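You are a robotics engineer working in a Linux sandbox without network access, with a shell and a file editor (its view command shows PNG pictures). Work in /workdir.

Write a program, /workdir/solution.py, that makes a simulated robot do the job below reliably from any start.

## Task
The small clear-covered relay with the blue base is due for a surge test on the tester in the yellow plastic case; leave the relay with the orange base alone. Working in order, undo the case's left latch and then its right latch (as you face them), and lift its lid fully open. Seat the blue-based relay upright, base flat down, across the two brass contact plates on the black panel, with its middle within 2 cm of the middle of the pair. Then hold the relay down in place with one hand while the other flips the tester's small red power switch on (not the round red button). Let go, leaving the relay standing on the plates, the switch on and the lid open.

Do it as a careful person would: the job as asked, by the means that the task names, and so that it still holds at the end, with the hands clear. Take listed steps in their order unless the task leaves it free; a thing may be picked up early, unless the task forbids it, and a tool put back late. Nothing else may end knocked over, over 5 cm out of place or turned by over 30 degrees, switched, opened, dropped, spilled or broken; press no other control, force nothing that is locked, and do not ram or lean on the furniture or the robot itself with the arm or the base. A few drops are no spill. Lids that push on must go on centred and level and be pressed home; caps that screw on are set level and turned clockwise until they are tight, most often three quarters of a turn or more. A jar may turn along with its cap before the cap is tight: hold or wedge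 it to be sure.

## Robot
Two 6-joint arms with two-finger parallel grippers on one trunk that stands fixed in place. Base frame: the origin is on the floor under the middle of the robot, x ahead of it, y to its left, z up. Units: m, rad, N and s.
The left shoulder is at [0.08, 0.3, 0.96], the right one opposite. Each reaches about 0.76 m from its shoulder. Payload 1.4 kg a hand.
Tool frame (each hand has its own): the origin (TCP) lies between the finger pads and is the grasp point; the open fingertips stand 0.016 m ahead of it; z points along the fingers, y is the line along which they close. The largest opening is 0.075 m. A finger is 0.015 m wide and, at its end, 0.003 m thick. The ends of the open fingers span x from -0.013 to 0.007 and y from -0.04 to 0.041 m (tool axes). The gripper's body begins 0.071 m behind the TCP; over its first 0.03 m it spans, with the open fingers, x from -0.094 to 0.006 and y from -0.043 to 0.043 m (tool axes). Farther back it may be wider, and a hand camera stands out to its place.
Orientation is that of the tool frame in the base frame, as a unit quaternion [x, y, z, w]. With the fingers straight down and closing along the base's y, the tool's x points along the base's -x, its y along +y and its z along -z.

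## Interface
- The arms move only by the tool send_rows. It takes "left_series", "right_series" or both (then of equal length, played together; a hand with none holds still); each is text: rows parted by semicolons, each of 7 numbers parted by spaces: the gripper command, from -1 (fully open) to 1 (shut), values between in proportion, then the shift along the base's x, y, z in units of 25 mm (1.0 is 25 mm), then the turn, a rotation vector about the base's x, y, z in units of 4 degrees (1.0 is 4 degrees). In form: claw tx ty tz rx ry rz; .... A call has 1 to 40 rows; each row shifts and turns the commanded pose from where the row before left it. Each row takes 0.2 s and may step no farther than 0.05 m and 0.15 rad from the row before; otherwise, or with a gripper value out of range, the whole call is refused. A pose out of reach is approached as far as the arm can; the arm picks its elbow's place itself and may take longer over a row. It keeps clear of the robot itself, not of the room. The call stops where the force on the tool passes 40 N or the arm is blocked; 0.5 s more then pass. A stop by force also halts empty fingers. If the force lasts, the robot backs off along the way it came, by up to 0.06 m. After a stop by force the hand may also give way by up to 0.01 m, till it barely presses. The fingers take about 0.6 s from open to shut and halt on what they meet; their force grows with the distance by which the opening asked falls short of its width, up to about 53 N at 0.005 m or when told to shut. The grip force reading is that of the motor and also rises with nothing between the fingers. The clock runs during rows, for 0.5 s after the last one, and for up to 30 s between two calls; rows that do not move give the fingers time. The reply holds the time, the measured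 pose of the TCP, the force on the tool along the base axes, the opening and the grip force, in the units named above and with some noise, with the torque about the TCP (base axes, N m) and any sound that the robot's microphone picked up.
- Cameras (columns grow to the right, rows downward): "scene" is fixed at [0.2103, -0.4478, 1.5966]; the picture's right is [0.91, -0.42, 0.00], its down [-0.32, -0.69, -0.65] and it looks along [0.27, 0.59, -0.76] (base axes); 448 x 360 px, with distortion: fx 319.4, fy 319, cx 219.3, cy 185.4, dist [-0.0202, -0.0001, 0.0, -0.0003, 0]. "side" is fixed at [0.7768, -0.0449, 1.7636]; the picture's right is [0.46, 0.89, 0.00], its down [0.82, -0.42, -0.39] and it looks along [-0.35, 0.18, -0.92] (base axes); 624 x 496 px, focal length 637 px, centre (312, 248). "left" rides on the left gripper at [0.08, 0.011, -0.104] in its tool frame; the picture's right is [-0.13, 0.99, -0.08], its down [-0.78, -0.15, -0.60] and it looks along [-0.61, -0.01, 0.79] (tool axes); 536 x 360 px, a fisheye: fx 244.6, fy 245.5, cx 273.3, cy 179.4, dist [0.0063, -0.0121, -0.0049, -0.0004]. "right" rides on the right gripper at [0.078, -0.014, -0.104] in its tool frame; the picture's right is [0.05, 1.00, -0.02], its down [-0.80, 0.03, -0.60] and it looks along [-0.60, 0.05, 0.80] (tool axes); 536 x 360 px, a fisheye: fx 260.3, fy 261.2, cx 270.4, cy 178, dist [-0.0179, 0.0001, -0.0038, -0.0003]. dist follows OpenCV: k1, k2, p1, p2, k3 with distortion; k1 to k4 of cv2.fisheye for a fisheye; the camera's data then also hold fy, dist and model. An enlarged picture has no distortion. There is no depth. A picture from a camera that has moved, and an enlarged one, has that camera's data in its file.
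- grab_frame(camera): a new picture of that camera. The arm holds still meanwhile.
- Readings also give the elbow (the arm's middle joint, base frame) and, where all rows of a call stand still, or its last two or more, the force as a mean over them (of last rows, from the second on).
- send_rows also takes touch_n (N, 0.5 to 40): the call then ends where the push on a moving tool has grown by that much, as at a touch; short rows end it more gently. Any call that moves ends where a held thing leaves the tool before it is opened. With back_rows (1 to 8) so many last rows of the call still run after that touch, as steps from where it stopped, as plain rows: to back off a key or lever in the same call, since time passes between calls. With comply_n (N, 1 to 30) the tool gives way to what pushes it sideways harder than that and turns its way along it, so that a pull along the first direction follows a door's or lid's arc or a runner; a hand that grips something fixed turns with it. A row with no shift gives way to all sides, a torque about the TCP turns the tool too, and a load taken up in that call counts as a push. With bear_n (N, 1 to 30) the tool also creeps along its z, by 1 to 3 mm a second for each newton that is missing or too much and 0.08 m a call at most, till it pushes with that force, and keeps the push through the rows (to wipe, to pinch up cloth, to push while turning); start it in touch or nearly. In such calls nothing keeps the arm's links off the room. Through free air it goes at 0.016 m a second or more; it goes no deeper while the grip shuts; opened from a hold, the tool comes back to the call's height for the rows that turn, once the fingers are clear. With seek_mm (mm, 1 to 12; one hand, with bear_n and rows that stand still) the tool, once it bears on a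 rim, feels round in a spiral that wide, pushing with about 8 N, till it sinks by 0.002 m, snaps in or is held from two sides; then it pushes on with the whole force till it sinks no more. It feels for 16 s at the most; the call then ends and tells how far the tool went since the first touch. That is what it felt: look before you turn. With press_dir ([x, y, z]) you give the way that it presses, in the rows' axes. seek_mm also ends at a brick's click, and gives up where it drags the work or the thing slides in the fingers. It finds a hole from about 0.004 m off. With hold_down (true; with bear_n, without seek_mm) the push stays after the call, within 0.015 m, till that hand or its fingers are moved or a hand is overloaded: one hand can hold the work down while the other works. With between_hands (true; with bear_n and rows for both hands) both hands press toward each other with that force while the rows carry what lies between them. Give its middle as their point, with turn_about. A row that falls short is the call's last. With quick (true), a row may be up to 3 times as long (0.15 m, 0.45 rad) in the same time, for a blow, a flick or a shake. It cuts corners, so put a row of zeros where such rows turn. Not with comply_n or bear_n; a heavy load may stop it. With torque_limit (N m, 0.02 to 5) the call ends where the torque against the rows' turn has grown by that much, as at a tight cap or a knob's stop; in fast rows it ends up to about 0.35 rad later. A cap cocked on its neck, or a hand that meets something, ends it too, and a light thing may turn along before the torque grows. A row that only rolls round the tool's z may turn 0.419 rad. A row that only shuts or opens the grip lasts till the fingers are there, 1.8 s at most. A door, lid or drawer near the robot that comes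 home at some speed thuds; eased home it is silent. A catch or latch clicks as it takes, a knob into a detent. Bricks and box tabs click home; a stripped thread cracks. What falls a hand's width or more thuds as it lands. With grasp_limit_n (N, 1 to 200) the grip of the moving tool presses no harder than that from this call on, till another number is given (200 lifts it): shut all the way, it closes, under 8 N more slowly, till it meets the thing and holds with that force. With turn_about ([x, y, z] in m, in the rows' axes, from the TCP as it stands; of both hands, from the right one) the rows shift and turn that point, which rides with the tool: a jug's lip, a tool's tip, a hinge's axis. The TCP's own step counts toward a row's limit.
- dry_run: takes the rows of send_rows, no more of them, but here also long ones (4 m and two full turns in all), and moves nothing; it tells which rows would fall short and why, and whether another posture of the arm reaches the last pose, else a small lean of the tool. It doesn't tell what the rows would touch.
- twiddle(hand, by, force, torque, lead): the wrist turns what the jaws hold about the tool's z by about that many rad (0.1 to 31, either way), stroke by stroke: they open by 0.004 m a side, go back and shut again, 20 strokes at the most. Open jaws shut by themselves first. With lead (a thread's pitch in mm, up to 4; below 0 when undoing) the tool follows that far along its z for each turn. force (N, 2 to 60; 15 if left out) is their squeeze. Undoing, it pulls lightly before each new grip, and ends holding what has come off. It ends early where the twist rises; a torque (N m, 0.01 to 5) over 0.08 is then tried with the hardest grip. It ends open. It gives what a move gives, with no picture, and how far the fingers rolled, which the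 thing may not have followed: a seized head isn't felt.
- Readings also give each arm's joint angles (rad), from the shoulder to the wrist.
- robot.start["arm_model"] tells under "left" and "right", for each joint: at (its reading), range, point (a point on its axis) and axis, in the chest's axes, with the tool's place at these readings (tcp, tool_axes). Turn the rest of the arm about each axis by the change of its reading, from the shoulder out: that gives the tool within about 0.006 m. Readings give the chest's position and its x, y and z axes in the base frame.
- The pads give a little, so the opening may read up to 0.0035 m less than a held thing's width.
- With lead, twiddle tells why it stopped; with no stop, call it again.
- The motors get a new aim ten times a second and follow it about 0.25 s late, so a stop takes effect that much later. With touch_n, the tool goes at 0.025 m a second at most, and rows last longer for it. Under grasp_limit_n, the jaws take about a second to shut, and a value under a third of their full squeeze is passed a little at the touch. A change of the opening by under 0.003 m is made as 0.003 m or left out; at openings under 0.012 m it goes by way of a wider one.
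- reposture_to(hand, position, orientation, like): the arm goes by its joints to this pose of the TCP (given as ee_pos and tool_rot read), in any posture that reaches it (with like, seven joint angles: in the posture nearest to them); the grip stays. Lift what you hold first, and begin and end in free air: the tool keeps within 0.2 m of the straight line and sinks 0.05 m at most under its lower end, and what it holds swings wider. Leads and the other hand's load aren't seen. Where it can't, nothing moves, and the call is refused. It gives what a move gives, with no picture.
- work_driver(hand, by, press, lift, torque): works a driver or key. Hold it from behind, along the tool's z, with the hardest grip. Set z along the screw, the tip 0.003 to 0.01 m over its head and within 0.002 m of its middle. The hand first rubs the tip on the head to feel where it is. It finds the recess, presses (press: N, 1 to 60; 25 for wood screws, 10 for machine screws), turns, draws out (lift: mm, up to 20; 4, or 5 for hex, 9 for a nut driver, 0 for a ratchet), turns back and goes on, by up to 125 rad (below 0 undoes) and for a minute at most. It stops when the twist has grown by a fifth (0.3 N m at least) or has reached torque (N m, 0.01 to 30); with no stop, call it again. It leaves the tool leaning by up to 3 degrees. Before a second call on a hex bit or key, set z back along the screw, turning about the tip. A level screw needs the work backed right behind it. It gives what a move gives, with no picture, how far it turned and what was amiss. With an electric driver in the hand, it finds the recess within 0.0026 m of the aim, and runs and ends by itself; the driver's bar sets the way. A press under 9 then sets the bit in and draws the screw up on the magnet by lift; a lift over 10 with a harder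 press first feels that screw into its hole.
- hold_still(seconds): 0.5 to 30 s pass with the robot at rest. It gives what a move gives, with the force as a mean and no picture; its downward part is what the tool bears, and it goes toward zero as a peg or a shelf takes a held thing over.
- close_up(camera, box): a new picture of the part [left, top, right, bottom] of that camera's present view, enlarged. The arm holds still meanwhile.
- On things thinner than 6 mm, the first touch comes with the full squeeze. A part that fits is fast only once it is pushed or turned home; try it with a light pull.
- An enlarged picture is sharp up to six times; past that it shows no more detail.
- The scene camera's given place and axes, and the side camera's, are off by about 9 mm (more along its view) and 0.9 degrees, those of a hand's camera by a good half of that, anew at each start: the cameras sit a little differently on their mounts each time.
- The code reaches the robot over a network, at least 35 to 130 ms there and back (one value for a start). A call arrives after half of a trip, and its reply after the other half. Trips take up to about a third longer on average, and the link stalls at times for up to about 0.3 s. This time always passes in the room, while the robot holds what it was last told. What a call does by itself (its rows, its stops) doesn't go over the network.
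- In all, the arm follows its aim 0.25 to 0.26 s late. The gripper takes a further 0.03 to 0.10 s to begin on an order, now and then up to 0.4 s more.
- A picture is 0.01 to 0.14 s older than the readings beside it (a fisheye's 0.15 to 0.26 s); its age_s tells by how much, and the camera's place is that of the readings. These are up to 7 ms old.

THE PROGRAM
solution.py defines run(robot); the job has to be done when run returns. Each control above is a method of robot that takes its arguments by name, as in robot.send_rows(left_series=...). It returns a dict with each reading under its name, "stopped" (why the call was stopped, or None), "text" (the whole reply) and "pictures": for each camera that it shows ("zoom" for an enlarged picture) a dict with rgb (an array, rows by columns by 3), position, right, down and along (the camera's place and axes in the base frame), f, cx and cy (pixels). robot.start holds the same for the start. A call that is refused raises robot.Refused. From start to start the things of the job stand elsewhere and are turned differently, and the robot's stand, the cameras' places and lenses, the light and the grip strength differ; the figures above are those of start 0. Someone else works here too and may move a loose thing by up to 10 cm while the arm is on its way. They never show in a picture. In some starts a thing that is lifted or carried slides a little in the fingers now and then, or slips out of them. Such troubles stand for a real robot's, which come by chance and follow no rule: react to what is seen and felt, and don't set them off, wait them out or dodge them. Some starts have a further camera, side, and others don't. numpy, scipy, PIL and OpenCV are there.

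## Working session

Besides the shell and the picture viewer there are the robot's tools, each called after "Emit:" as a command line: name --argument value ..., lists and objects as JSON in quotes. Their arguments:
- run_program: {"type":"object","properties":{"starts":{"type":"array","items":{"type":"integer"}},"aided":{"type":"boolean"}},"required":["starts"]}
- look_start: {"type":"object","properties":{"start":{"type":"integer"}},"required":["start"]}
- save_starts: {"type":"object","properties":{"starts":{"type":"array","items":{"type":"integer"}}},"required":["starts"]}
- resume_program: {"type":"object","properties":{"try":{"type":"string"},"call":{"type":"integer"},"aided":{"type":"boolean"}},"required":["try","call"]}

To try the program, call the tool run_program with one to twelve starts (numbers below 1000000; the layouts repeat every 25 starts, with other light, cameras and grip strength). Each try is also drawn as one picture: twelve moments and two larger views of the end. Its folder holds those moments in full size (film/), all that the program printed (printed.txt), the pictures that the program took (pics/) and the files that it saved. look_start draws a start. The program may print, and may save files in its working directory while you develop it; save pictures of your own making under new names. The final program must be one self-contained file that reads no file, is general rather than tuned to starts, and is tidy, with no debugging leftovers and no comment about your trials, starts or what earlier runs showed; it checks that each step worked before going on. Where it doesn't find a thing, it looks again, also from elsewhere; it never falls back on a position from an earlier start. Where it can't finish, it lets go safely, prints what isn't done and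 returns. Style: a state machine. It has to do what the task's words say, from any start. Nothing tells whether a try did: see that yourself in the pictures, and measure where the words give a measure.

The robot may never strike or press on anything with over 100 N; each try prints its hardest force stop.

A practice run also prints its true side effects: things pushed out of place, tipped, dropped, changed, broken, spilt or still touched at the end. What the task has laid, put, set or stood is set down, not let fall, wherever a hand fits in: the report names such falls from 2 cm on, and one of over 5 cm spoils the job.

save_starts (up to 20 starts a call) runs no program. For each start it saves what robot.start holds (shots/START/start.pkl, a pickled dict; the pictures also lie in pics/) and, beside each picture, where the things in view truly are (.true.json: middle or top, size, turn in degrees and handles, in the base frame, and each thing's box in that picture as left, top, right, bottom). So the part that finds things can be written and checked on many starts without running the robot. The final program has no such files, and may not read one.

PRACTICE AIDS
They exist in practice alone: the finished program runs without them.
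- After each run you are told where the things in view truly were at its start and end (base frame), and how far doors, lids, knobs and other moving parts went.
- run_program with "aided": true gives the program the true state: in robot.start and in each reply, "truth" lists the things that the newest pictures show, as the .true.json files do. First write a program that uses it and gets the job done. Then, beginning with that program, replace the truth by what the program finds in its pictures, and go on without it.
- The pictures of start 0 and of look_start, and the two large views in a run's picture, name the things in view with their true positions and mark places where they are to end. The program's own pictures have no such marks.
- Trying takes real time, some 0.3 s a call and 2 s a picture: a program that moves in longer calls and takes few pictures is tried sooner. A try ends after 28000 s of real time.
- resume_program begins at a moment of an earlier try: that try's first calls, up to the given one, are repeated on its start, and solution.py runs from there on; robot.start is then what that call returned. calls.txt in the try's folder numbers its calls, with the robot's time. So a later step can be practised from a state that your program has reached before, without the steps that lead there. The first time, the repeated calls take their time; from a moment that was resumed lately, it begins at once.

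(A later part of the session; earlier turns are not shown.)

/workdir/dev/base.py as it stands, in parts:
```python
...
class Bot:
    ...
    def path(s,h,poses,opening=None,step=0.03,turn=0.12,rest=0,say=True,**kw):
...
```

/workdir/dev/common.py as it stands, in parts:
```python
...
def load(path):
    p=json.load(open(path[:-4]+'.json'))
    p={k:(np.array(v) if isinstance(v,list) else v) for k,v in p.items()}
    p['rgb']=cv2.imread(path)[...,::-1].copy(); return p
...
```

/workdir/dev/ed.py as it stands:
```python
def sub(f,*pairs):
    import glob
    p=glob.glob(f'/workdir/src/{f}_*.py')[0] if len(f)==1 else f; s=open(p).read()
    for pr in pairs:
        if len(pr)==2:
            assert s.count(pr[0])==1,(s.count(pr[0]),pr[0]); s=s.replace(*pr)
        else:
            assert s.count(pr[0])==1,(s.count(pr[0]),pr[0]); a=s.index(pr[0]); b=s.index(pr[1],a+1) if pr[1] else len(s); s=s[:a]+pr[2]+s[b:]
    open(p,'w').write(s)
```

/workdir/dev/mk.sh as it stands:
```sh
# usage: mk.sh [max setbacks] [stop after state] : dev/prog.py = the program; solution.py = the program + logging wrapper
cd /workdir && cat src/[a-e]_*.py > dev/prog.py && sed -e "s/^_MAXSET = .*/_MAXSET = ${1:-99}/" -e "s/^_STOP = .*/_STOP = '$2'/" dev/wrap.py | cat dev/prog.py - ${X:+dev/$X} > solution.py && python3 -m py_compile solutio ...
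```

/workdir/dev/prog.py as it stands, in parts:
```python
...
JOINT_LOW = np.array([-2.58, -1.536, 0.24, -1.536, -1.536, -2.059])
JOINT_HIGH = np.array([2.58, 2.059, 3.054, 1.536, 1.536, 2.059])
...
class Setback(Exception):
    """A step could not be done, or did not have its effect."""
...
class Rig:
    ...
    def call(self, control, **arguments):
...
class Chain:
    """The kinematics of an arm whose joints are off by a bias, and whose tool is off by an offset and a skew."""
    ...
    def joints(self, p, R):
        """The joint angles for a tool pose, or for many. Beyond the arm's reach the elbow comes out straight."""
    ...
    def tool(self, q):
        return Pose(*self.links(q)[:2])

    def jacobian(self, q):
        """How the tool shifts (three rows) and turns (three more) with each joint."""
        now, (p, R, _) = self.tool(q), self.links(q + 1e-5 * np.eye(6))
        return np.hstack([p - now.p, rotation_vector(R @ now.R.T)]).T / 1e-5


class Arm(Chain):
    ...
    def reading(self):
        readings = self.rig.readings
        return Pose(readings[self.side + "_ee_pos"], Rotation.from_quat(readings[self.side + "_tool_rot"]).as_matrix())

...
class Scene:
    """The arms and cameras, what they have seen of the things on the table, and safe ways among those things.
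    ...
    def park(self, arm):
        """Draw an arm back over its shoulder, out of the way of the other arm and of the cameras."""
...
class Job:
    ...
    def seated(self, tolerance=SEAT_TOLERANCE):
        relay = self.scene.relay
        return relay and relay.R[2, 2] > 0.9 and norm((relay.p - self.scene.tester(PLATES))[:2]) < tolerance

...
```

Emit:
run_program --starts '[0,1,109,209,210,154,203,117]' --aided true

```text
start 0: the program ran to its end; ended at 146 s after 73 calls; force stops 0; side effects: none; picture: runs/042_start0/film.png
truly, at the start (base frame, m): surge counter tester left latch middle [0.521, 0.219, 0.86], turned to 0.0 degrees (shut 0.0, open 168.0); surge counter tester right latch middle [0.59, 0.034, 0.86], turned to 0.0 degrees (shut 0.0, open 168.0); surge counter tester lid middle [0.671, 0.17, 0.886], turned to -0.0 degrees (shut 0.0, open 105.0); 24 volt relay middle [0.526, -0.088, 0.783], turned -70.0 degrees; 110 volt relay middle [0.639, -0.147, 0.783], turned -128.0 degrees; deep black case left latch middle [0.694, -0.305, 0.975], turned to 0.0 degrees (shut 0.0, open 168.0); surge counter tester middle [0.651, 0.162, 0.804], turned -70.0 degrees; deep black case left handle middle [0.782, -0.131, 0.858], turned to -0.0 degrees (shut 0.0, open 90.0)
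truly, at the end (base frame, m): surge counter tester left latch middle [0.518, 0.218, 0.784], turned to 168.0 degrees (shut 0.0, open 168.0); surge counter tester right latch middle [0.588, 0.033, 0.784], turned to 168.0 degrees (shut 0.0, open 168.0); surge counter tester lid middle [0.835, 0.231, 0.955], turned to 105.0 degrees (shut 0.0, open 105.0); 24 volt relay middle [0.526, -0.088, 0.783], turned -70.0 degrees; counter tester contact pad top [0.7, 0.1, 0.838], turned -69.0 degrees; surge counter tester power switch middle [0.602, 0.25, 0.849], turned to -18.0 degrees (shut -18.0, open 18.0); surge counter tester fire button middle [0.617, 0.192, 0.841], slid to -0.0 (shut 0.0, open 0.004); deep black case left latch middle [0.694, -0.305, 0.975], turned to 0.0 degrees (shut 0.0, open 168.0)
truly, parts that move: surge counter tester left latch turns from 0 (shut) to 168 (open) degrees: 0 at the start, 0 to 168 on the way, 168 at the end; surge counter tester right latch turns from 0 (shut) to 168 (open) degrees: 0 at the start, 0 to 168 on the way, 168 at the end; surge counter tester lid turns from 0 (shut) to 105 (open) degrees: -0 at the start, -0 to 105 on the way, 105 at the end; deep black case left latch turns from 0 (shut) to 168 (open) degrees: 0 at the start, 0 to 0 on the way, 0 at the end; deep black case left handle turns from 0 (shut) to 90 (open) degrees: -0 at the start, -0 to -0 on the way, -0 at the end; surge counter tester power switch turns from -18 (shut) to 18 (open) degrees: -18 at the start, -18 to -18 on the way, -18 at the end; surge counter tester fire button slides from 0 (shut) to 4 (open) mm: -0 at the start, -0 to -0 on the way, -0 at the end
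aborted
calls 74 cpu 49

start 1: the program ran to its end; ended at 144 s after 70 calls; force stops 0; side effects: none; picture: runs/042_start1/film.png
truly, at the start (base frame, m): surge counter tester left latch middle [0.507, 0.029, 0.86], turned to 0.0 degrees (shut 0.0, open 168.0); surge counter tester right latch middle [0.627, -0.129, 0.86], turned to 0.0 degrees (shut 0.0, open 168.0); surge counter tester lid middle [0.665, 0.024, 0.885], turned to -0.0 degrees (shut 0.0, open 105.0); 24 volt relay middle [0.397, -0.035, 0.782], turned -33.0 degrees; 110 volt relay middle [0.572, -0.248, 0.782], turned -136.0 degrees; deep black case left latch middle [0.603, -0.412, 0.975], turned to 0.0 degrees (shut 0.0, open 168.0); deep black case left handle middle [0.715, -0.252, 0.858], turned to -0.0 degrees (shut 0.0, open 90.0); flat black case right latch middle [0.244, 0.621, 0.878], turned to 0.0 degrees (shut 0.0, open 168.0); surge counter tester middle [0.648, 0.011, 0.803], turned -53.0 degrees
truly, at the end (base frame, m): surge counter tester left latch middle [0.505, 0.027, 0.784], turned to 168.0 degrees (shut 0.0, open 168.0); surge counter tester right latch middle [0.625, -0.131, 0.784], turned to 168.0 degrees (shut 0.0, open 168.0); surge counter tester lid middle [0.805, 0.13, 0.955], turned to 105.0 degrees (shut 0.0, open 105.0); 24 volt relay middle [0.397, -0.035, 0.782], turned -33.0 degrees; counter tester contact pad top [0.713, -0.034, 0.837], turned -53.0 degrees; surge counter tester power switch middle [0.576, 0.082, 0.849], turned to -18.0 degrees (shut -18.0, open 18.0); deep black case left latch middle [0.603, -0.412, 0.975], turned to 0.0 degrees (shut 0.0, open 168.0); 110 volt relay middle [0.572, -0.248, 0.782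], turned -136.0 degrees; surge counter tester fire button middle [0.608, 0.03, 0.841], slid to -0.0 (shut 0.0, open 0.004)
truly, parts that move: surge counter tester left latch turns from 0 (shut) to 168 (open) degrees: 0 at the start, 0 to 168 on the way, 168 at the end; surge counter tester right latch turns from 0 (shut) to 168 (open) degrees: 0 at the start, 0 to 168 on the way, 168 at the end; surge counter tester lid turns from 0 (shut) to 105 (open) degrees: -0 at the start, -0 to 105 on the way, 105 at the end; deep black case left latch turns from 0 (shut) to 168 (open) degrees: 0 at the start, 0 to 0 on the way, 0 at the end; deep black case left handle turns from 0 (shut) to 90 (open) degrees: -0 at the start, -0 to -0 on the way, -0 at the end; flat black case right latch turns from 0 (shut) to 168 (open) degrees: 0 at the start, 0 to 0 on the way, 0 at the end; deep black case lid turns from 0 (shut) to 100 (open) degrees: -0 at the start, -0 to -0 on the way, -0 at the end; surge counter tester power switch turns from -18 (shut) to 18 (open) degrees: -18 at the start, -18 to -18 on the way, -18 at the end
aborted
calls 71 cpu 50

start 109: the program ran to its end; ended at 163 s after 83 calls; force stops 0; side effects: none; picture: runs/042_start109/film.png
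truly, at the start (base frame, m): surge counter tester left latch middle [0.446, 0.019, 0.858], turned to 0.0 degrees (shut 0.0, open 168.0); surge counter tester right latch middle [0.564, -0.14, 0.858], turned to 0.0 degrees (shut 0.0, open 168.0); surge counter tester lid middle [0.603, 0.013, 0.884], turned to -0.0 degrees (shut 0.0, open 105.0); 24 volt relay middle [0.441, -0.143, 0.781], turned -71.0 degrees; 110 volt relay middle [0.504, -0.248, 0.781], turned -139.0 degrees; deep black case left latch middle [0.527, -0.413, 0.973], turned to 0.0 degrees (shut 0.0, open 168.0); deep black case left handle middle [0.647, -0.259, 0.856], turned to -0.0 degrees (shut 0.0, open 90.0); surge counter tester middle [0.586, 0.0, 0.802], turned -53.0 degrees
truly, at the end (base frame, m): surge counter tester left latch middle [0.423, 0.005, 0.782], turned to 168.0 degrees (shut 0.0, open 168.0); surge counter tester right latch middle [0.541, -0.155, 0.782], turned to 168.0 degrees (shut 0.0, open 168.0); surge counter tester lid middle [0.724, 0.105, 0.954], turned to 105.0 degrees (shut 0.0, open 105.0); 24 volt relay middle [0.441, -0.143, 0.781], turned -71.0 degrees; counter tester contact pad top [0.63, -0.059, 0.836], turned -53.0 degrees; surge counter tester power switch middle [0.495, 0.059, 0.847], turned to -18.0 degrees (shut -18.0, open 18.0); deep black case left latch middle [0.527, -0.413, 0.973], turned to 0.0 degrees (shut 0.0, open 168.0); 110 volt relay middle [0.504, -0.248, 0.781], turned -139.0 degrees; surge counter tester fire button middle [0.526, 0.007, 0.839], slid to -0.0 (shut 0.0, open 0.004); deep black case left handle middle [0.647, -0.259, 0.856], turned to -0.0 degrees (shut 0.0, open 90.0)
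truly, parts that move: surge counter tester left latch turns from 0 (shut) to 168 (open) degrees: 0 at the start, 0 to 168 on the way, 168 at the end; surge counter tester right latch turns from 0 (shut) to 168 (open) degrees: 0 at the start, 0 to 168 on the way, 168 at the end; surge counter tester lid turns from 0 (shut) to 105 (open) degrees: -0 at the start, -0 to 105 on the way, 105 at the end; deep black case left latch turns from 0 (shut) to 168 (open) degrees: 0 at the start, 0 to 0 on the way, 0 at the end; deep black case left handle turns from 0 (shut) to 90 (open) degrees: -0 at the start, -0 to -0 on the way, -0 at the end; deep black case lid turns from 0 (shut) to 100 (open) degrees: -0 at the start, -0 to -0 on the way, -0 at the end; surge counter tester power switch turns from -18 (shut) to 18 (open) degrees: -18 at the start, -18 to -18 on the way, -18 at the end; surge counter tester fire button slides from 0 (shut) to 4 (open) mm: -0 at the start, -0 to -0 on the way, -0 at the end
aborted
calls 84 cpu 47

start 209: the program ran to its end; ended at 161 s after 84 calls; force stops 0; side effects: none; picture: runs/042_start209/film.png
truly, at the start (base frame, m): surge counter tester left latch middle [0.446, 0.019, 0.858], turned to 0.0 degrees (shut 0.0, open 168.0); surge counter tester right latch middle [0.564, -0.14, 0.858], turned to 0.0 degrees (shut 0.0, open 168.0); surge counter tester lid middle [0.603, 0.013, 0.884], turned to -0.0 degrees (shut 0.0, open 105.0); 24 volt relay middle [0.441, -0.143, 0.781], turned -71.0 degrees; 110 volt relay middle [0.504, -0.248, 0.781], turned -139.0 degrees; deep black case left latch middle [0.527, -0.413, 0.973], turned to 0.0 degrees (shut 0.0, open 168.0); deep black case left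 handle middle [0.647, -0.259, 0.856], turned to -0.0 degrees (shut 0.0, open 90.0); surge counter tester middle [0.586, 0.0, 0.802], turned -53.0 degrees
truly, at the end (base frame, m): surge counter tester left latch middle [0.421, 0.004, 0.782], turned to 168.0 degrees (shut 0.0, open 168.0); surge counter tester right latch middle [0.54, -0.155, 0.782], turned to 168.0 degrees (shut 0.0, open 168.0); surge counter tester lid middle [0.722, 0.105, 0.954], turned to 105.0 degrees (shut 0.0, open 105.0); 24 volt relay middle [0.441, -0.143, 0.781], turned -71.0 degrees; counter tester contact pad top [0.628, -0.059, 0.836], turned -53.0 degrees; surge counter tester power switch middle [0.493, 0.058, 0.847], turned to -18.0 degrees (shut -18.0, open 18.0); deep black case left latch middle [0.527, -0.413, 0.973], turned to 0.0 degrees (shut 0.0, open 168.0); surge counter tester fire button middle [0.524, 0.007, 0.839], slid to -0.0 (shut 0.0, open 0.004); 110 volt relay middle [0.504, -0.248, 0.781], turned -139.0 degrees; deep black case left handle middle [0.647, -0.259, 0.856], turned to -0.0 degrees (shut 0.0, open 90.0)
truly, parts that move: surge counter tester left latch turns from 0 (shut) to 168 (open) degrees: 0 at the start, 0 to 168 on the way, 168 at the end; surge counter tester right latch turns from 0 (shut) to 168 (open) degrees: 0 at the start, 0 to 168 on the way, 168 at the end; surge counter tester lid turns from 0 (shut) to 105 (open) degrees: -0 at the start, -0 to 105 on the way, 105 at the end; deep black case left latch turns from 0 (shut) to 168 (open) degrees: 0 at the start, 0 to 0 on the way, 0 at the end; deep black case left handle turns from 0 (shut) to 90 (open) degrees: -0 at the start, -0 to -0 on the way, -0 at the end; deep black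 case lid turns from 0 (shut) to 100 (open) degrees: -0 at the start, -0 to -0 on the way, -0 at the end; surge counter tester power switch turns from -18 (shut) to 18 (open) degrees: -18 at the start, -18 to -18 on the way, -18 at the end; surge counter tester fire button slides from 0 (shut) to 4 (open) mm: -0 at the start, -0 to -0 on the way, -0 at the end
aborted
calls 85 cpu 49

start 210: the program ran to its end; ended at 181 s after 97 calls; force stops 0; side effects: none; picture: runs/042_start210/film.png
truly, at the start (base frame, m): surge counter tester left latch middle [0.497, 0.036, 0.851], turned to 0.0 degrees (shut 0.0, open 168.0); surge counter tester right latch middle [0.596, -0.136, 0.851], turned to 0.0 degrees (shut 0.0, open 168.0); surge counter tester lid middle [0.653, 0.011, 0.877], turned to -0.0 degrees (shut 0.0, open 105.0); 24 volt relay middle [0.521, -0.151, 0.774], turned -51.0 degrees; 110 volt relay middle [0.576, -0.271, 0.774], turned -136.0 degrees; deep black case left latch middle [0.607, -0.435, 0.966], turned to 0.0 degrees (shut 0.0, open 168.0); deep black case left handle middle [0.719, -0.275, 0.849], turned to -0.0 degrees (shut 0.0, open 90.0); surge counter tester middle [0.635, 0.001, 0.795], turned -60.0 degrees
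truly, at the end (base frame, m): surge counter tester left latch middle [0.494, 0.034, 0.775], turned to 168.0 degrees (shut 0.0, open 168.0); surge counter tester right latch middle [0.593, -0.138, 0.775], turned to 168.0 degrees (shut 0.0, open 168.0); surge counter tester lid middle [0.805, 0.098, 0.947], turned to 105.0 degrees (shut 0.0, open 105.0); 24 volt relay middle [0.507, -0.202, 0.774], turned -89.0 degrees; counter tester contact pad top [0.693, -0.053, 0.829], turned -60.0 degrees; surge counter tester power switch middle [0.572, 0.079, 0.84], turned to -18.0 degrees (shut -18.0, open 18.0); deep black case left latch middle [0.607, -0.435, 0.966], turned to 0.0 degrees (shut 0.0, open 168.0); surge counter tester fire button middle [0.596, 0.024, 0.832], slid to -0.0 (shut 0.0, open 0.004); 110 volt relay middle [0.576, -0.271, 0.774], turned -136.0 degrees
truly, parts that move: surge counter tester left latch turns from 0 (shut) to 168 (open) degrees: 0 at the start, 0 to 168 on the way, 168 at the end; surge counter tester right latch turns from 0 (shut) to 168 (open) degrees: 0 at the start, 0 to 168 on the way, 168 at the end; surge counter tester lid turns from 0 (shut) to 105 (open) degrees: -0 at the start, -0 to 105 on the way, 105 at the end; deep black case left latch turns from 0 (shut) to 168 (open) degrees: 0 at the start, 0 to 0 on the way, 0 at the end; deep black case left handle turns from 0 (shut) to 90 (open) degrees: -0 at the start, -0 to -0 on the way, -0 at the end; deep black case lid turns from 0 (shut) to 100 (open) degrees: -0 at the start, -0 to -0 on the way, -0 at the end; surge counter tester power switch turns from -18 (shut) to 18 (open) degrees: -18 at the start, -18 to -18 on the way, -18 at the end; surge counter tester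 fire button slides from 0 (shut) to 4 (open) mm: -0 at the start, -0 to -0 on the way, -0 at the end
aborted
calls 98 cpu 55

start 154: the program ran to its end; ended at 136 s after 70 calls; force stops 0; side effects: none; picture: runs/042_start154/film.png
truly, at the start (base frame, m): surge counter tester left latch middle [0.512, -0.263, 0.863], turned to 0.0 degrees (shut 0.0, open 168.0); surge counter tester right latch middle [0.438, -0.447, 0.863], turned to 0.0 degrees (shut 0.0, open 168.0); surge counter tester lid middle [0.589, -0.401, 0.889], turned to -0.0 degrees (shut 0.0, open 105.0); 24 volt relay middle [0.229, -0.399, 0.786], turned 172.0 degrees; flat black case right latch middle [0.595, 0.336, 0.881], turned to 0.0 degrees (shut 0.0, open 168.0); surge counter tester middle [0.569, -0.393, 0.807], turned -112.0 degrees; 110 volt relay middle [0.323, -0.566, 0.786], turned -180.0 degrees; flat black case handle middle [0.625, 0.518, 0.798], turned to -0.0 degrees (shut 0.0, open 90.0); deep black case left handle middle [0.424, -0.668, 0.861], turned to -0.0 degrees (shut 0.0, open 90.0); flat black case lid middle [0.799, 0.491, 0.914], turned to -0.0 degrees (shut 0.0, open 100.0); deep black case left latch middle [0.233, -0.707, 0.978], turned to 0.0 degrees (shut 0.0, open 168.0)
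truly, at the end (base frame, m): surge counter tester left latch middle [0.51, -0.262, 0.787], turned to 168.0 degrees (shut 0.0, open 168.0); surge counter tester right latch middle [0.436, -0.446, 0.787], turned to 168.0 degrees (shut 0.0, open 168.0); surge counter tester lid middle [0.752, -0.467, 0.958], turned to 105.0 degrees (shut 0.0, open 105.0); 24 volt relay middle [0.229, -0.399, 0.786], turned 172.0 degrees; counter tester contact pad top [0.564, -0.472, 0.841], turned -112.0 degrees; surge counter tester power switch middle [0.594, -0.295, 0.852], turned to -18.0 degrees (shut -18.0, open 18.0); surge counter tester fire button middle [0.565, -0.348, 0.844], slid to -0.0 (shut 0.0, open 0.004); 110 volt relay middle [0.323, -0.566, 0.786], turned -180.0 degrees; deep black case left latch middle [0.233, -0.707, 0.978], turned to 0.0 degrees (shut 0.0, open 168.0); surge counter tester middle [0.572, -0.394, 0.807], turned -112.0 degrees; deep black case left handle middle [0.424, -0.668, 0.861], turned to -0.0 degrees (shut 0.0, open 90.0); flat black case right latch middle [0.595, 0.336, 0.881], turned to 0.0 degrees (shut 0.0, open 168.0)
truly, parts that move: surge counter tester left latch turns from 0 (shut) to 168 (open) degrees: 0 at the start, 0 to 168 on the way, 168 at the end; surge counter tester right latch turns from 0 (shut) to 168 (open) degrees: 0 at the start, 0 to 168 on the way, 168 at the end; surge counter tester lid turns from 0 (shut) to 105 (open) degrees: -0 at the start, -0 to 105 on the way, 105 at the end; flat black case right latch turns from 0 (shut) to 168 (open) degrees: 0 at the start, 0 to 0 on the way, 0 at the end; flat black case handle turns from 0 (shut) to 90 (open) degrees: -0 at the start, -0 to -0 on the way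, -0 at the end; deep black case left handle turns from 0 (shut) to 90 (open) degrees: -0 at the start, -0 to -0 on the way, -0 at the end; flat black case lid turns from 0 (shut) to 100 (open) degrees: -0 at the start, -0 to -0 on the way, -0 at the end; deep black case left latch turns from 0 (shut) to 168 (open) degrees: 0 at the start, 0 to 0 on the way, 0 at the end
aborted
calls 71 cpu 45

start 203: the program ran to its end; ended at 145 s after 73 calls; force stops 0; side effects: none; picture: runs/042_start203/film.png
truly, at the start (base frame, m): surge counter tester left latch middle [0.541, -0.26, 0.863], turned to 0.0 degrees (shut 0.0, open 168.0); surge counter tester right latch middle [0.473, -0.446, 0.863], turned to 0.0 degrees (shut 0.0, open 168.0); surge counter tester lid middle [0.623, -0.395, 0.889], turned to -0.0 degrees (shut 0.0, open 105.0); 24 volt relay middle [0.38, -0.335, 0.786], turned -100.0 degrees; surge counter tester middle [0.602, -0.388, 0.807], turned -110.0 degrees; flat black case right latch middle [0.658, 0.348, 0.881], turned to 0.0 degrees (shut 0.0, open 168.0); 110 volt relay middle [0.369, -0.552, 0.786], turned 180.0 degrees; deep black case left handle middle [0.469, -0.654, 0.861], turned to -0.0 degrees (shut 0.0, open 90.0); flat black case handle middle [0.689, 0.53, 0.798], turned to -0.0 degrees (shut 0.0, open 90.0); deep black case left latch middle [0.277, -0.693, 0.978], turned to 0.0 degrees (shut 0.0, open 168.0)
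truly, at the end (base frame, m): surge counter tester left latch middle [0.538, -0.259, 0.788], turned to 168.0 degrees (shut 0.0, open 168.0); surge counter tester right latch middle [0.47, -0.445, 0.788], turned to 168.0 degrees (shut 0.0, open 168.0); surge counter tester lid middle [0.787, -0.455, 0.959], turned to 105.0 degrees (shut 0.0, open 105.0); 24 volt relay middle [0.38, -0.335, 0.786], turned -100.0 degrees; counter tester contact pad top [0.599, -0.467, 0.841], turned -110.0 degrees; surge counter tester power switch middle [0.623, -0.289, 0.853], turned to -18.0 degrees (shut -18.0, open 18.0); deep black case left latch middle [0.277, -0.693, 0.978], turned to 0.0 degrees (shut 0.0, open 168.0); 110 volt relay middle [0.369, -0.552, 0.786], turned 180.0 degrees; surge counter tester fire button middle [0.597, -0.343, 0.845], slid to -0.0 (shut 0.0, open 0.004); deep black case left handle middle [0.469, -0.654, 0.861], turned to -0.0 degrees (shut 0.0, open 90.0); surge counter tester middle [0.605, -0.389, 0.807], turned -110.0 degrees
truly, parts that move: surge counter tester left latch turns from 0 (shut) to 168 (open) degrees: 0 at the start, 0 to 168 on the way, 168 at the end; surge counter tester right latch turns from 0 (shut) to 168 (open) degrees: 0 at the start, 0 to 168 on the way, 168 at the end; surge counter tester lid turns from 0 (shut) to 105 (open) degrees: -0 at the start, -0 to 105 on the way, 105 at the end; flat black case right latch turns from 0 (shut) to 168 (open) degrees: 0 at the start, 0 to 0 on the way, 0 at the end; deep black case left handle turns from 0 (shut) to 90 (open) degrees: -0 at the start, -0 to -0 on the way, -0 at the end; flat black case handle turns from 0 (shut) to 90 (open) degrees: -0 at the start,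 -0 to -0 on the way, -0 at the end; deep black case left latch turns from 0 (shut) to 168 (open) degrees: 0 at the start, 0 to 0 on the way, 0 at the end; deep black case lid turns from 0 (shut) to 100 (open) degrees: -0 at the start, -0 to -0 on the way, -0 at the end
aborted
calls 74 cpu 51

start 117: the program ran to its end; ended at 173 s after 91 calls; force stops 1, the hardest at 40 N; side effects: none; picture: runs/042_start117/film.png
truly, at the start (base frame, m): surge counter tester left latch middle [0.445, -0.026, 0.853], turned to 0.0 degrees (shut 0.0, open 168.0); surge counter tester right latch middle [0.564, -0.184, 0.853], turned to 0.0 degrees (shut 0.0, open 168.0); surge counter tester lid middle [0.603, -0.031, 0.879], turned to -0.0 degrees (shut 0.0, open 105.0); 24 volt relay middle [0.441, -0.249, 0.776], turned 17.0 degrees; 110 volt relay middle [0.505, -0.337, 0.776], turned -141.0 degrees; deep black case left latch middle [0.523, -0.503, 0.968], turned to 0.0 degrees (shut 0.0, open 168.0); deep black case left handle middle [0.647, -0.352, 0.851], turned to -0.0 degrees (shut 0.0, open 90.0); surge counter tester middle [0.586, -0.044, 0.797], turned -53.0 degrees; deep black case middle [0.742, -0.575, 0.855], turned -67.0 degrees
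truly, at the end (base frame, m): surge counter tester left latch middle [0.444, -0.027, 0.778], turned to 168.0 degrees (shut 0.0, open 168.0); surge counter tester right latch middle [0.564, -0.185, 0.778], turned to 168.0 degrees (shut 0.0, open 168.0); surge counter tester lid middle [0.745, 0.075, 0.949], turned to 105.0 degrees (shut 0.0, open 105.0); 24 volt relay middle [0.441, -0.249, 0.776], turned 17.0 degrees; counter tester contact pad top [0.652, -0.089, 0.831], turned -53.0 degrees; surge counter tester power switch middle [0.516, 0.028, 0.843], turned to -18.0 degrees (shut -18.0, open 18.0); surge counter tester fire button middle [0.547, -0.024, 0.835], slid to -0.0 (shut 0.0, open 0.004); deep black case left latch middle [0.523, -0.503, 0.968], turned to 0.0 degrees (shut 0.0, open 168.0); 110 volt relay middle [0.505, -0.337, 0.776], turned -141.0 degrees
truly, parts that move: surge counter tester left latch turns from 0 (shut) to 168 (open) degrees: 0 at the start, 0 to 168 on the way, 168 at the end; surge counter tester right latch turns from 0 (shut) to 168 (open) degrees: 0 at the start, 0 to 168 on the way, 168 at the end; surge counter tester lid turns from 0 (shut) to 105 (open) degrees: -0 at the start, -0 to 105 on the way, 105 at the end; deep black case left latch turns from 0 (shut) to 168 (open) degrees: 0 at the start, 0 to 0 on the way, 0 at the end; deep black case left handle turns from 0 (shut) to 90 (open) degrees: -0 at the start, -0 to -0 on the way, -0 at the end; deep black case lid turns from 0 (shut) to 100 (open) degrees: -0 at the start, -0 to -0 on the way, -0 at the end; surge counter tester power switch turns from -18 (shut) to 18 (open) degrees: -18 at the start, -18 to -18 on the way, -18 at the end; surge counter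 tester fire button slides from 0 (shut) to 4 (open) mm: -0 at the start, -0 to -0 on the way, -0 at the end
Setback in undoing the right latch: the right arm was stopped: row 1 (row 1: the arm can't take that pose from this posture; short by 0.0 m and 0.087 rad).
Setback in undoing the right latch: the right arm was stopped: stopped in row 2 (right hand): the force on the tool passed its limit at 40 N (the readings are from after the stop); the commanded pose is now the measured one.
aborted
calls 92 cpu 54
```

```bash
cd /workdir/runs; sed -n '/LEFT_LATCH -> /,/RIGHT_LATCH -> /p' 042_start117/log.txt | cut -c1-190; for f in 042*/log.txt; do awk -v f=${f%/log.txt} '/open_lid\/grip/&&!/gap (3|4)/{g=$0; sub(/.*tip/,"",g); sub(/F \[.*\]/,"",g); printf "\n%s %s grip%s", f, $2,  g} /<module>\/open_lid/&&!/gap (39|40)/{s=$0; sub(/.*tip/,"",s);  sub(/\(.*/,"",s);  printf " |%s", s}' $f; done | sed -e 's/  */ /g' | cut -c1-220
```

```text
[35] == LEFT_LATCH -> RIGHT_LATCH cpu 24 t 68 TRUE case [605.1 -30.2 748. ] -53.5 left =168.0 right=0.0 lid=-0.0 24  [  78.4 -262.1   28. ] yaw 71 tilt 0 110 [ 187.2 -262.9   28. ] yaw 3 til
[36]    r travel/travel 17 tip [ -61.  -342.7  325.7] h-10 t25 y-100 F [0.6 1.5 0.2] gap 0.0  
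[37]    fit track_tester side 0.84 moved [1.1 0.7 0. ] [ 0.   0.  -0.3]
[38]    r travel/travel 14 tip [  96.6 -153.9  165.9] h-0 t25 y-180 F [-3.1 -4.2 -0.9] gap 0.0  
[39]    fit register right 0.89 moved [-2.  -1.5 -2.4] [0.1 0.6 0.5]
[39]    corr r bias [-0.   0.   1.   1.5  1.  -1.8] offset [6.5 7.  0.1] skew [-0.4  0.3 -0.3]
[39]    hasp 0 TRUE case [605.1 -30.2 748. ] -53.5 left =168.0 right=0.0 lid=-0.0 24  [  78.4 -262.1   28. ] yaw 71 tilt 0 110 [ 187.2 -262.9   28. ] yaw 3 tilt 0
[40]    r undo_latch/reach 4 tip [  99.3 -128.2  129.9] h-1 t25 y-180 F [-5.5 -9.4 -2.2] gap 0.0  
[41]    r reach/settle 1 tip [ 101.  -123.2  129.2] h-1 t25 y-180 F [-4.  -5.6 -0.3] gap 0.0  
[42]    r reach/settle 1 tip [ 100.8 -123.1  129.4] h-1 t25 y-180 F [0.8 0.4 0.6] gap 0.0  
[43]    r reach/settle 1 tip [  98.8 -126.   125.1] h0 t25 y-180 F [2.9 2.8 1.7] gap 0.0  
[44]    r reach/settle 1 tip [  97.9 -126.1  125. ] h1 t25 y-180 F [ 0.3 -1.2 -1.3] gap 0.0  
[45]    r reach/settle 1 tip [  98.5 -125.6  125. ] h0 t25 y180 F [-3.5 -4.6 -1.5] gap 0.0  
[46]    r undo_latch/nudge 7 tip [  98.  -111.1  128.9] h1 t24 y180 F [-3.3 -8.8 -0.4] gap 0.0  
[47]    r right_latch/undo_latch 14 tip [  97.5 -112.6  110.4] h-0 t23 y180 F [2.3 1.2 8.3] gap 0.0  
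[48]    r undo_latch/grip 3 tip [  97.9 -115.8  111.7] h-0 t22 y180 F [ 0.6 -0.9  6.4] gap 3.9  
[49]    r undo_latch/grip 3 tip [  97.7 -115.6  115.1] h0 t23 y180 F [-0.1 -0.4  1.8] gap 7.3  
[49] !! SETBACK the right arm was stopped: row 1 (row 1: the arm can't take that pose from this posture; short by 0.0 m and 0.087 rad) TRUE case [605.2 -30.2 748. ] -53.5 left =168.0 right=8
[50]    l let_go/relax 1 tip [-349.  -131.5  330.3] h-66 t25 y-155 F [-0.1 -0.6  0.4] gap 75.0  
[51]    r let_go/relax 1 tip [  97.7 -115.6  115.1] h0 t23 y180 F [-0.7 -1.3  0.9] gap 7.3  
[52]    r let_go/nudge 5 tip [  90.1 -138.2  123.1] h2 t23 y180 F [-0.5  1.5 -1.6] gap 7.6  
[53]    r travel/travel 14 tip [  86.3 -142.6  114.1] h2 t23 y-180 F [ 0.4 -1.7  1.3] gap 7.6  stopped in row 2 (right hand): the force on the tool passed its limit at 40 N (the readings are
[53] !! SETBACK the right arm was stopped: stopped in row 2 (right hand): the force on the tool passed its limit at 40 N (the readings are from after the stop); the commanded pose is now the
[54]    l let_go/relax 1 tip [-349.  -131.5  330.3] h-66 t25 y-155 F [-0.5  0.4 -0.2] gap 75.0  
[55]    r let_go/relax 1 tip [  86.1 -142.6  114.1] h3 t23 y-180 F [-0.6 -2.4 -0.2] gap 7.6  
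[56]    r let_go/nudge 5 tip [  85.5 -156.3  152.6] h3 t22 y-180 F [-1.7 -0.8 -3.2] gap 7.6  
[57]    r travel/travel 14 tip [ -59.2 -340.6  331.9] h-10 t26 y-100 F [1.2 2.3 1.9] gap 7.6  
[58]    fit track_tester side 0.87 moved [1.7 1.1 0. ] [ 0.   0.  -0.2]
[59]    r travel/travel 14 tip [  98.7 -151.6  170.9] h-1 t25 y-179 F [-1.7 -2.   0.3] gap 0.0  
[60]    fit register right 0.85 moved [ 0.8  0.  -0.3] [-0.1 -0.1  0.2]
[60]    corr r bias [-0.2 -0.2  1.2  1.5  0.9 -1.9] offset [ 6.1  7.7 -0.4] skew [-0.4  0.4 -0. ]
[60]    hasp 0 TRUE case [605.2 -30.2 748. ] -53.5 left =168.0 right=23.4 lid=-0.0 24  [  78.2 -262.1   28. ] yaw 70 tilt 0 110 [ 187. -263.   28.] yaw 2 tilt 0
[61]    r undo_latch/reach 4 tip [  98.9 -127.8  132.2] h0 t25 y-180 F [-4.7 -6.5 -0.3] gap 0.0  
[62]    r reach/settle 1 tip [  98.9 -125.7  128.7] h1 t25 y-180 F [-2.1 -6.2 -1.1] gap 0.0  
[63]    r undo_latch/nudge 7 tip [ 100.5 -111.2  125.9] h1 t23 y-180 F [-3.2 -8.5  1. ] gap 0.0  
[64]    r right_latch/undo_latch 14 tip [ 100.7 -114.5  110.7] h-0 t23 y-180 F [3.9 1.  9.9] gap 0.0  
[65]    r undo_latch/grip 3 tip [ 101.2 -116.4  111.7] h-0 t23 y180 F [ 1.4 -0.9  7.7] gap 3.9  
[66]    r undo_latch/grip 3 tip [ 101.5 -115.5  111.8] h0 t23 y180 F [-3.6 -6.3  7.8] gap 6.7  
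[67]    r undo_latch/grip 3 tip [ 101.5 -116.1  112.2] h0 t23 y180 F [-2.1 -5.2  8.1] gap 8.4  
[68]    r undo_latch/relax 4 tip [ 101.1 -116.7  115.2] h0 t23 y180 F [ 0.1 -2.9 -0.5] gap 10.2  
[69]    r undo_latch/nudge 4 tip [ 101.9 -128.7  109.3] h1 t23 y180 F [3.4 6.8 0.1] gap 19.3  
[70]    r right_latch/undo_latch 2 tip [  88.8 -140.6  106.2] h0 t25 y-180 F [ 1.8  1.7 -0.9] gap 0.0  
[71]    r right_latch/undo_latch 16 tip [  86.8 -133.    26.9] h-0 t38 y180 F [-5.  -9.7  2.4] gap 0.0  
[72]    r right_latch/undo_latch 14 tip [ 101.1 -159.5  162.4] h1 t25 y-180 F [-3.6 -4.5 -2.6] gap 0.0  
[73]    fit register right 0.87 moved [-1.8  3.8  0.2] [0.1 0.2 0.8]
[73]    corr r bias [-0.4 -0.2  1.3  1.4  0.9 -2. ] offset [ 4.4  7.2 -0.2] skew [-0.4 -0.1  0.5]
[73]    hasp 1 TRUE case [606.  -29.3 748. ] -52.8 left =168.0 right=168.0 lid=-0.0 24  [  75.1 -264.3   28. ] yaw 70 tilt 0 110 [ 183.9 -266.5   28. ] yaw 2 tilt 0
[73] == RIGHT_LATCH -> OPEN_LID cpu 30 t 133 TRUE case [606.  -29.3 748. ] -52.8 left =168.0 right=168.0 lid=-0.0 24  [  75.1 -264.3   28. ] yaw 70 tilt 0 110 [ 183.9 -266.5   28. ] yaw 2 ti

042_start0 l grip [-101.5 -113.9 101.8] h1 t59 y-92 gap 15.1 | [-101.8 26.4 313.7] h-2 t73 y-93 F [-2.7 -6.8 -1.1] gap 15.1 | [-97.1 151.5 338.4] h-9 t89 y-77 F [ -6.2 -14.1 -4.8] gap 16.2 
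042_start1 l grip [ -99.9 -113.6 106.2] h0 t60 y-92 gap 15.1 | [-98.1 30.7 317.1] h-4 t74 y-93 F [12.7 1.9 5.1] gap 15.7 | [-93.8 151.1 337.1] h-15 t89 y-62 F [-0.9 -1.4 0.6] gap 16.7 
042_start109 r grip [ -98. -114.5 103. ] h-0 t54 y-90 gap 15.0 | [-96.1 25.5 310.3] h-0 t69 y-91 F [0.1 0.2 2. ] gap 15.0 | [-96.5 150.4 334. ] h-0 t88 y-92 F [ 0.8 -14.2 -4.7] gap 15.0 
042_start117 r grip [ -99.4 -115.5 101. ] h0 t54 y-90 gap 15.0 | [-98. 26.7 310.5] h-0 t69 y-91 F [ 0.5 -9.8 -2.6] gap 15.0 | [-98. 153.1 332.1] h-0 t88 y-116 F [ -0.3 -17.9 -3.3] gap 15.0 
042_start154 r grip [ 99.6 -115.7 101.9] h-0 t54 y-90 gap 15.0 | [ 96.7 24.3 310.2] h0 t69 y-89 F [ 0.4 -5.8 0.3] gap 15.0 | [ 97.6 161.8 332.3] h-0 t89 y-85 F [ 0.5 -12.2 -1.2] gap 15.0 
042_start203 r grip [ 98.5 -117.5 99.5] h0 t53 y-90 gap 15.3 | [ 97.7 27.3 310.7] h-0 t70 y-91 F [-0.8 -6.8 -1.9] gap 15.0 | [ 97.4 151.1 330.7] h-0 t88 y-100 F [-0.3 -9.8 -2.3] gap 15.0 
042_start209 r grip [ -98.5 -115.4 102.6] h-0 t54 y-90 gap 15.0 | [-98.8 27.1 309.6] h-0 t69 y-92 F [ 0.6 -8.6 -2.5] gap 15.0 | [-97.9 153.6 331.8] h-0 t88 y-104 F [ 0.9 -17.8 -3.9] gap 14.9 
042_start210 l grip [-102.5 -112.8 104.5] h1 t60 y-93 gap 15.1 | [-105.5 24.5 312.1] h-2 t73 y-96 F [ 4.1 -0.5 1.4] gap 15.3 | [-103.8 153.7 335.4] h-8 t89 y-87 F [-8.9 -8.4 -3.3] gap 15.9 
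```

```bash
cd /workdir; cat dev/prog.py > solution.py; cat >> solution.py <<'E'

def run(robot):
    np.set_printoptions(suppress=True, precision=3, linewidth=200)
    sc = Scene(robot); a = sc.right; sc.park(sc.left); sc.park(a)
    def rows(s):
        r = sc.rig.call("send_rows", right_series=s)
        print(s[:28], s.count(';') + 1, np.array(r['right_ee_pos']), Rotation.from_quat(r['right_tool_rot']).as_matrix()[:, 2], r['stopped'], {k: str(v)[:420] for k, v in r.items() if 'reach' in k})
    rows("-1 0 0 0 0 0 0")
    rows(";".join(["-1 1.6 0 0 0 0 0"] * 14)); rows("-1 0 0 0 0 0 0"); rows(";".join(["-1 -1.6 0 0 0 0 0"] * 7))
    p = a.reading(); r = sc.rig.readings
    try:
        r = sc.rig.call("reposture_to", hand="right", position=list(r['right_ee_pos']), orientation=list(r['right_tool_rot']), like=list(r['right_joint angles'])); print(r['text'][:300], r['right_ee_pos'])
    except Setback as e: print(e)
    rows("-1 0 0 0 0 0 0")
    a.aim = a.reading(); sc.park(a); rows("-1 0 0 0 0 0 0")
    rows(";".join(["-1 0 0 0 0 1.5 0"] * 14)); rows("-1 0 0 0 0 0 0"); rows(";".join(["-1 0 0 0 0 -1.5 0"] * 14))
    rows(";".join(["-1 0 1.6 0 0 0 0"] * 15)); rows("-1 0 0 0 0 0 0"); rows(";".join(["-1 0 -1.6 0 0 0 0"] * 15))
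E
```

```text
(no output)
```

Emit:
run_program --starts '[6]' --aided true

```text
start 6: the program ran to its end; ended at 32 s after 18 calls; force stops 0; side effects: none; picture: runs/043_start6/film.png
truly, at the start (base frame, m): surge counter tester left latch middle [0.343, 0.481, 0.864], turned to 0.0 degrees (shut 0.0, open 168.0); surge counter tester right latch middle [0.541, 0.495, 0.864], turned to 0.0 degrees (shut 0.0, open 168.0); surge counter tester lid middle [0.434, 0.611, 0.89], turned to -0.0 degrees (shut 0.0, open 105.0); 24 volt relay middle [0.498, 0.283, 0.787], turned 41.0 degrees; surge counter tester middle [0.435, 0.589, 0.808], turned 4.0 degrees
truly, at the end (base frame, m): surge counter tester left latch middle [0.343, 0.481, 0.864], turned to 0.0 degrees (shut 0.0, open 168.0); surge counter tester right latch middle [0.541, 0.495, 0.864], turned to 0.0 degrees (shut 0.0, open 168.0); surge counter tester lid middle [0.434, 0.611, 0.89], turned to -0.0 degrees (shut 0.0, open 105.0); 24 volt relay middle [0.498, 0.283, 0.787], turned 41.0 degrees; surge counter tester middle [0.435, 0.589, 0.808], turned 4.0 degrees
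truly, parts that move: surge counter tester left latch turns from 0 (shut) to 168 (open) degrees: 0 at the start, 0 to 0 on the way, 0 at the end; surge counter tester right latch turns from 0 (shut) to 168 (open) degrees: 0 at the start, 0 to 0 on the way, 0 at the end; surge counter tester lid turns from 0 (shut) to 105 (open) degrees: -0 at the start, -0 to -0 on the way, -0 at the end; deep black case left latch turns from 0 (shut) to 168 (open) degrees: 0 at the start, 0 to 0 on the way, 0 at the end
-1 0 0 0 0 0 0 1 [ 0.31  -0.299  1.089] [ 0.413 -0.004 -0.911] None {}
-1 1.6 0 0 0 0 0;-1 1.6 0 0  14 [ 0.519 -0.297  1.095] [ 0.5    0.003 -0.866] None {'right hand out of reach, approached as far as the arm can': 'row 5 (row 5: joint 4 at its end (1 is at the shoulder); short by 0.011 m and 0.0 rad)'}
-1 0 0 0 0 0 0 1 [ 0.52  -0.297  1.099] [ 0.514  0.003 -0.858] None {}
-1 -1.6 0 0 0 0 0;-1 -1.6 0  7 [ 0.222 -0.299  1.092] [ 0.436 -0.    -0.9  ] None {}
t: 14.8
left_ee_pos: [0.1772, 0.5214, 1.0902]
left_tool_rot: [-0.5, 0.84, 0.11, 0.183]
left_force: [1.3, 1.5, 2.3]
left_wrist_torque: [0.02, 0.02, -0.02]
left_opening: 0.0749
left_gripper_force: 0.0
left_joint angles: [-1.084, -0.218, 0.0, 1.581, 1.349, 1.569, -0.009]
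left_elbow: [0.043, 0.2669, 1.2 [0.2216, -0.2985, 1.0911]
-1 0 0 0 0 0 0 1 [ 0.222 -0.298  1.091] [ 0.435  0.001 -0.901] None {}
-1 0 0 0 0 0 0 1 [ 0.306 -0.298  1.089] [ 0.416  0.003 -0.909] None {}
-1 0 0 0 0 1.5 0;-1 0 0 0 0  14 [ 0.309 -0.297  1.089] [ 0.256  0.004 -0.967] None {'right hand out of reach, approached as far as the arm can': 'row 3 (row 3: joint 4 at its end (1 is at the shoulder); short by 0.001 m and 0.105 rad)'}
-1 0 0 0 0 0 0 1 [ 0.309 -0.297  1.089] [ 0.256  0.004 -0.967] None {}
-1 0 0 0 0 -1.5 0;-1 0 0 0 0 14 [ 0.309 -0.297  1.089] [0.992 0.002 0.13 ] None {}
-1 0 1.6 0 0 0 0;-1 0 1.6 0  15 [0.313 0.273 1.095] [0.989 0.007 0.148] None {'right hand out of reach, approached as far as the arm can': "row 15 (row 15: the arm can't take that pose from this posture; short by 0.028 m and 0.0 rad)"}
-1 0 0 0 0 0 0 1 [0.313 0.273 1.095] [0.989 0.01  0.147] None {}
-1 0 -1.6 0 0 0 0;-1 0 -1.6  15 [ 0.309 -0.323  1.091] [0.99  0.017 0.139] None {}
```

```bash
cd /workdir/dev; python3 - <<'E'
from ed import sub
sub('c',
("""            stopped = reply["stopped"] or next((reply[key] for key in reply if "out of reach" in key), None)
            self.aim = self.reading() if stopped else batch[-1]
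            if stopped:
                raise Setback(f"the {self.side} arm was stopped: {stopped}")
""","""            stopped = reply["stopped"] or next((reply[key] for key in reply if "out of reach" in key), None)
            self.aim = self.reading() if stopped else batch[-1]
            if stopped and not reply["stopped"]:
                self.command_present_pose()
            if stopped:
                raise Setback(f"the {self.side} arm was stopped: {stopped}")

    def command_present_pose(self):
        \"\"\"After a row has fallen short the commanded pose is unknown. Make it the measured one.\"\"\"
        position, orientation, like = (list(self.rig.readings[f"{self.side}_{name}"])
                                       for name in ("ee_pos", "tool_rot", "joint angles"))
        self.rig.call("reposture_to", hand=self.side, position=position, orientation=orientation, like=like)
"""),
("""        return self.tool(q + force @ self.jacobian(q)[:3] / STIFFNESS)
""","""        q = q + force @ self.jacobian(q)[:3] / STIFFNESS
        return self.tool(np.clip(q, JOINT_LOW - JOINT_OVERRUN, JOINT_HIGH + JOINT_OVERRUN))
"""),
("""STIFFNESS = np.array""","""# How far a command may lie beyond a joint's end before its row counts as falling short.
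JOINT_OVERRUN = 0.08
STIFFNESS = np.array"""))
sub('e',("if not self.seated(0.015):","if not self.seated(0.013):"))
E
sh mk.sh 8; awk 'length>120' prog.py; python3 - <<'E'
import pickle,numpy as np
np.set_printoptions(suppress=True,precision=2)
import sys; sys.path.insert(0,'/workdir/dev'); import prog
for r in pickle.load(open('/workdir/runs/042_start117/rows.pkl','rb')):
    if 46<=r['n']<=49 or 63<=r['n']<=66: print(r['n'],prog.Chain(r['foot']).joints(*r['aim']),np.array(r['joint angles']))
E
```

```text
46 [ 0.07  0.69  1.32  0.72 -0.24  1.09] [0.09 0.76 0.   1.2  0.8  1.34 1.1 ]
47 [ 0.1   0.78  1.18  0.76 -0.23  1.11] [0.09 0.77 0.   1.24 0.75 1.36 1.1 ]
48 [ 0.1   0.81  1.28  0.75 -0.17  1.09] [0.09 0.76 0.   1.24 0.75 1.36 1.1 ]
49 [ 0.1   0.81  1.28  0.75 -0.17  1.09] [0.09 0.76 0.   1.24 0.76 1.35 1.1 ]
63 [ 0.07  0.7   1.31  0.71 -0.24  1.08] [0.09 0.78 0.   1.17 0.81 1.35 1.09]
64 [ 0.1   0.79  1.17  0.76 -0.23  1.11] [0.09 0.78 0.   1.23 0.75 1.36 1.08]
65 [ 0.09  0.82  1.27  0.75 -0.18  1.08] [0.08 0.77 0.   1.24 0.75 1.36 1.08]
66 [ 0.09  0.82  1.27  0.75 -0.18  1.08] [0.08 0.77 0.   1.24 0.75 1.35 1.09]
```

```bash
cd /workdir/dev; python3 - <<'E'
import pickle,numpy as np
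np.set_printoptions(suppress=True,precision=3,linewidth=200)
for r in pickle.load(open('/workdir/runs/042_start117/rows.pkl','rb')):
    if 46<=r['n']<=56 and r['side']=='right':
        rows=np.array([x.split() for x in r['rows'].split(';')],float)
        print(r['n'],r['t'],'aim before',r['aim'][0],'sum',rows[:,1:4].sum(0)*.025,rows[:,4:].sum(0)*4,'pos',np.array(r['ee_pos']),'F',r['force'],r['wrist_torque'])
E
grep -n "^ *4[89]\b" ../runs/042_start117/calls.txt | cut -c1-400
```

```text
46 86.6 aim before [ 0.56  -0.187  0.899] sum [ 0.019  0.015 -0.002] [0.063 0.03  0.007] pos [ 0.571 -0.18   0.899] F [-9.0, -2.6, -0.4] [0.01, -0.03, 0.07]
47 90.0 aim before [ 0.579 -0.172  0.897] sum [-0.023 -0.013 -0.048] [-4.162  5.652 -0.114] pos [ 0.57 -0.18  0.88] F [2.3, -1.1, 8.3] [-0.13, 0.13, -0.02]
48 91.5 aim before [ 0.556 -0.185  0.849] sum [0. 0. 0.] [0. 0. 0.] pos [ 0.568 -0.182  0.881] F [-0.4, -1.0, 6.4] [-0.01, 0.13, 0.01]
49 93.6 aim before [ 0.556 -0.185  0.849] sum [0. 0. 0.] [0. 0. 0.] pos [ 0.568 -0.182  0.885] F [-0.4, -0.2, 1.8] [-0.11, -0.05, -0.05]
51 95.2 aim before [ 0.568 -0.182  0.885] sum [0. 0. 0.] [0. 0. 0.] pos [ 0.568 -0.182  0.885] F [-1.5, -0.2, 0.9] [-0.11, -0.1, -0.03]
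52 96.8 aim before [ 0.568 -0.182  0.885] sum [-0.011 -0.008  0.047] [-0.037 -0.017 -0.004] pos [ 0.545 -0.19   0.893] F [0.9, 1.3, -1.6] [0.09, -0.04, -0.09]
53 97.9 aim before [ 0.556 -0.19   0.932] sum [-0.274  0.003  0.165] [-31.263 -22.485  71.27 ] pos [ 0.54  -0.189  0.884] F [-1.1, -1.3, 1.3] [-0.04, 0.06, 0.0]
55 99.7 aim before [ 0.54  -0.189  0.884] sum [-0.  0.  0.] [-0.011 -0.023  0.099] pos [ 0.54  -0.189  0.884] F [-2.3, -1.0, -0.2] [-0.05, -0.02, -0.01]
56 101.3 aim before [ 0.54  -0.189  0.884] sum [-0.011 -0.009  0.047] [-0.043 -0.019 -0.005] pos [ 0.528 -0.197  0.922] F [-1.7, 0.9, -3.2] [0.01, -0.1, -0.04]
48:48 93.6 s send_rows
49:49 94.5 s send_rows
```

```bash
cd /workdir/dev; python3 - <<'E'
from ed import sub
sub('c',
("""        q = q + force @ self.jacobian(q)[:3] / STIFFNESS
        return self.tool(np.clip(q, JOINT_LOW - JOINT_OVERRUN, JOINT_HIGH + JOINT_OVERRUN))
""","""        return self.tool(np.clip(q + force @ self.jacobian(q)[:3] / STIFFNESS, JOINT_LOW, JOINT_HIGH))
"""),
("""# How far a command may lie beyond a joint's end before its row counts as falling short.
JOINT_OVERRUN = 0.08
""",""))
E
sh mk.sh 8; awk 'length>120' prog.py; cp prog.py ../solution.py; cd ..; python3 - <<'E'
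import ast,re,collections
s=open('solution.py').read(); t=ast.parse(s)
names=collections.Counter(re.findall(r'[A-Za-z_]\w*',s))
defs=set()
for n in ast.walk(t):
    if isinstance(n,(ast.FunctionDef,ast.ClassDef)): defs.add(n.name)
    elif isinstance(n,ast.Name) and isinstance(n.ctx,ast.Store): defs.add(n.id)
    elif isinstance(n,ast.alias): defs.add(n.asname or n.name)
    elif isinstance(n,ast.Attribute) and isinstance(n.ctx,ast.Store): defs.add(n.attr)
print([d for d in defs if names[d]==1], len(s.splitlines()))
E
sed -n 1,40p solution.py
```

```text
['check', 'left_latch', 'seat_relay', 'right_latch', 'survey', 'open_lid', 'make_room', '__call__', 'bring_near', '__matmul__', 'switch_on'] 1660
"""Open the yellow tester, seat the blue-based relay on its plates, hold it down and switch the tester on.

The file has four parts: geometry, sight (models fitted to pictures), motion (the arms) and the job's state machine.
The tester's frame has its origin on the table under its middle, x to the right as one faces the latches, y to the
back and z up. A relay's frame has its origin in its middle and z from its base to its top. Units: m, rad and N.
"""
import collections
import copy
import enum
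import itertools

import cv2
import numpy as np
from numpy.lib.stride_tricks import sliding_window_view
from scipy.linalg import block_diag
from scipy.sparse.csgraph import dijkstra
from scipy.spatial.transform import Rotation

# ---------------------------------------------------------------------------------------------------- geometry

MM = 0.001
DEG = np.pi / 180
X, Y, Z = np.eye(3)
norm = np.linalg.norm


def mm(*values):
    return np.array(values, float) * MM


def unit(v):
    return v / np.maximum(norm(v, axis=-1, keepdims=True), 1e-12)


def turn(axis, angle=1.0):
    """The rotation matrix about an axis, or one for each of many angles."""
    return Rotation.from_rotvec(np.multiply.outer(angle, axis)).as_matrix()


def rotation_vector(R):
```

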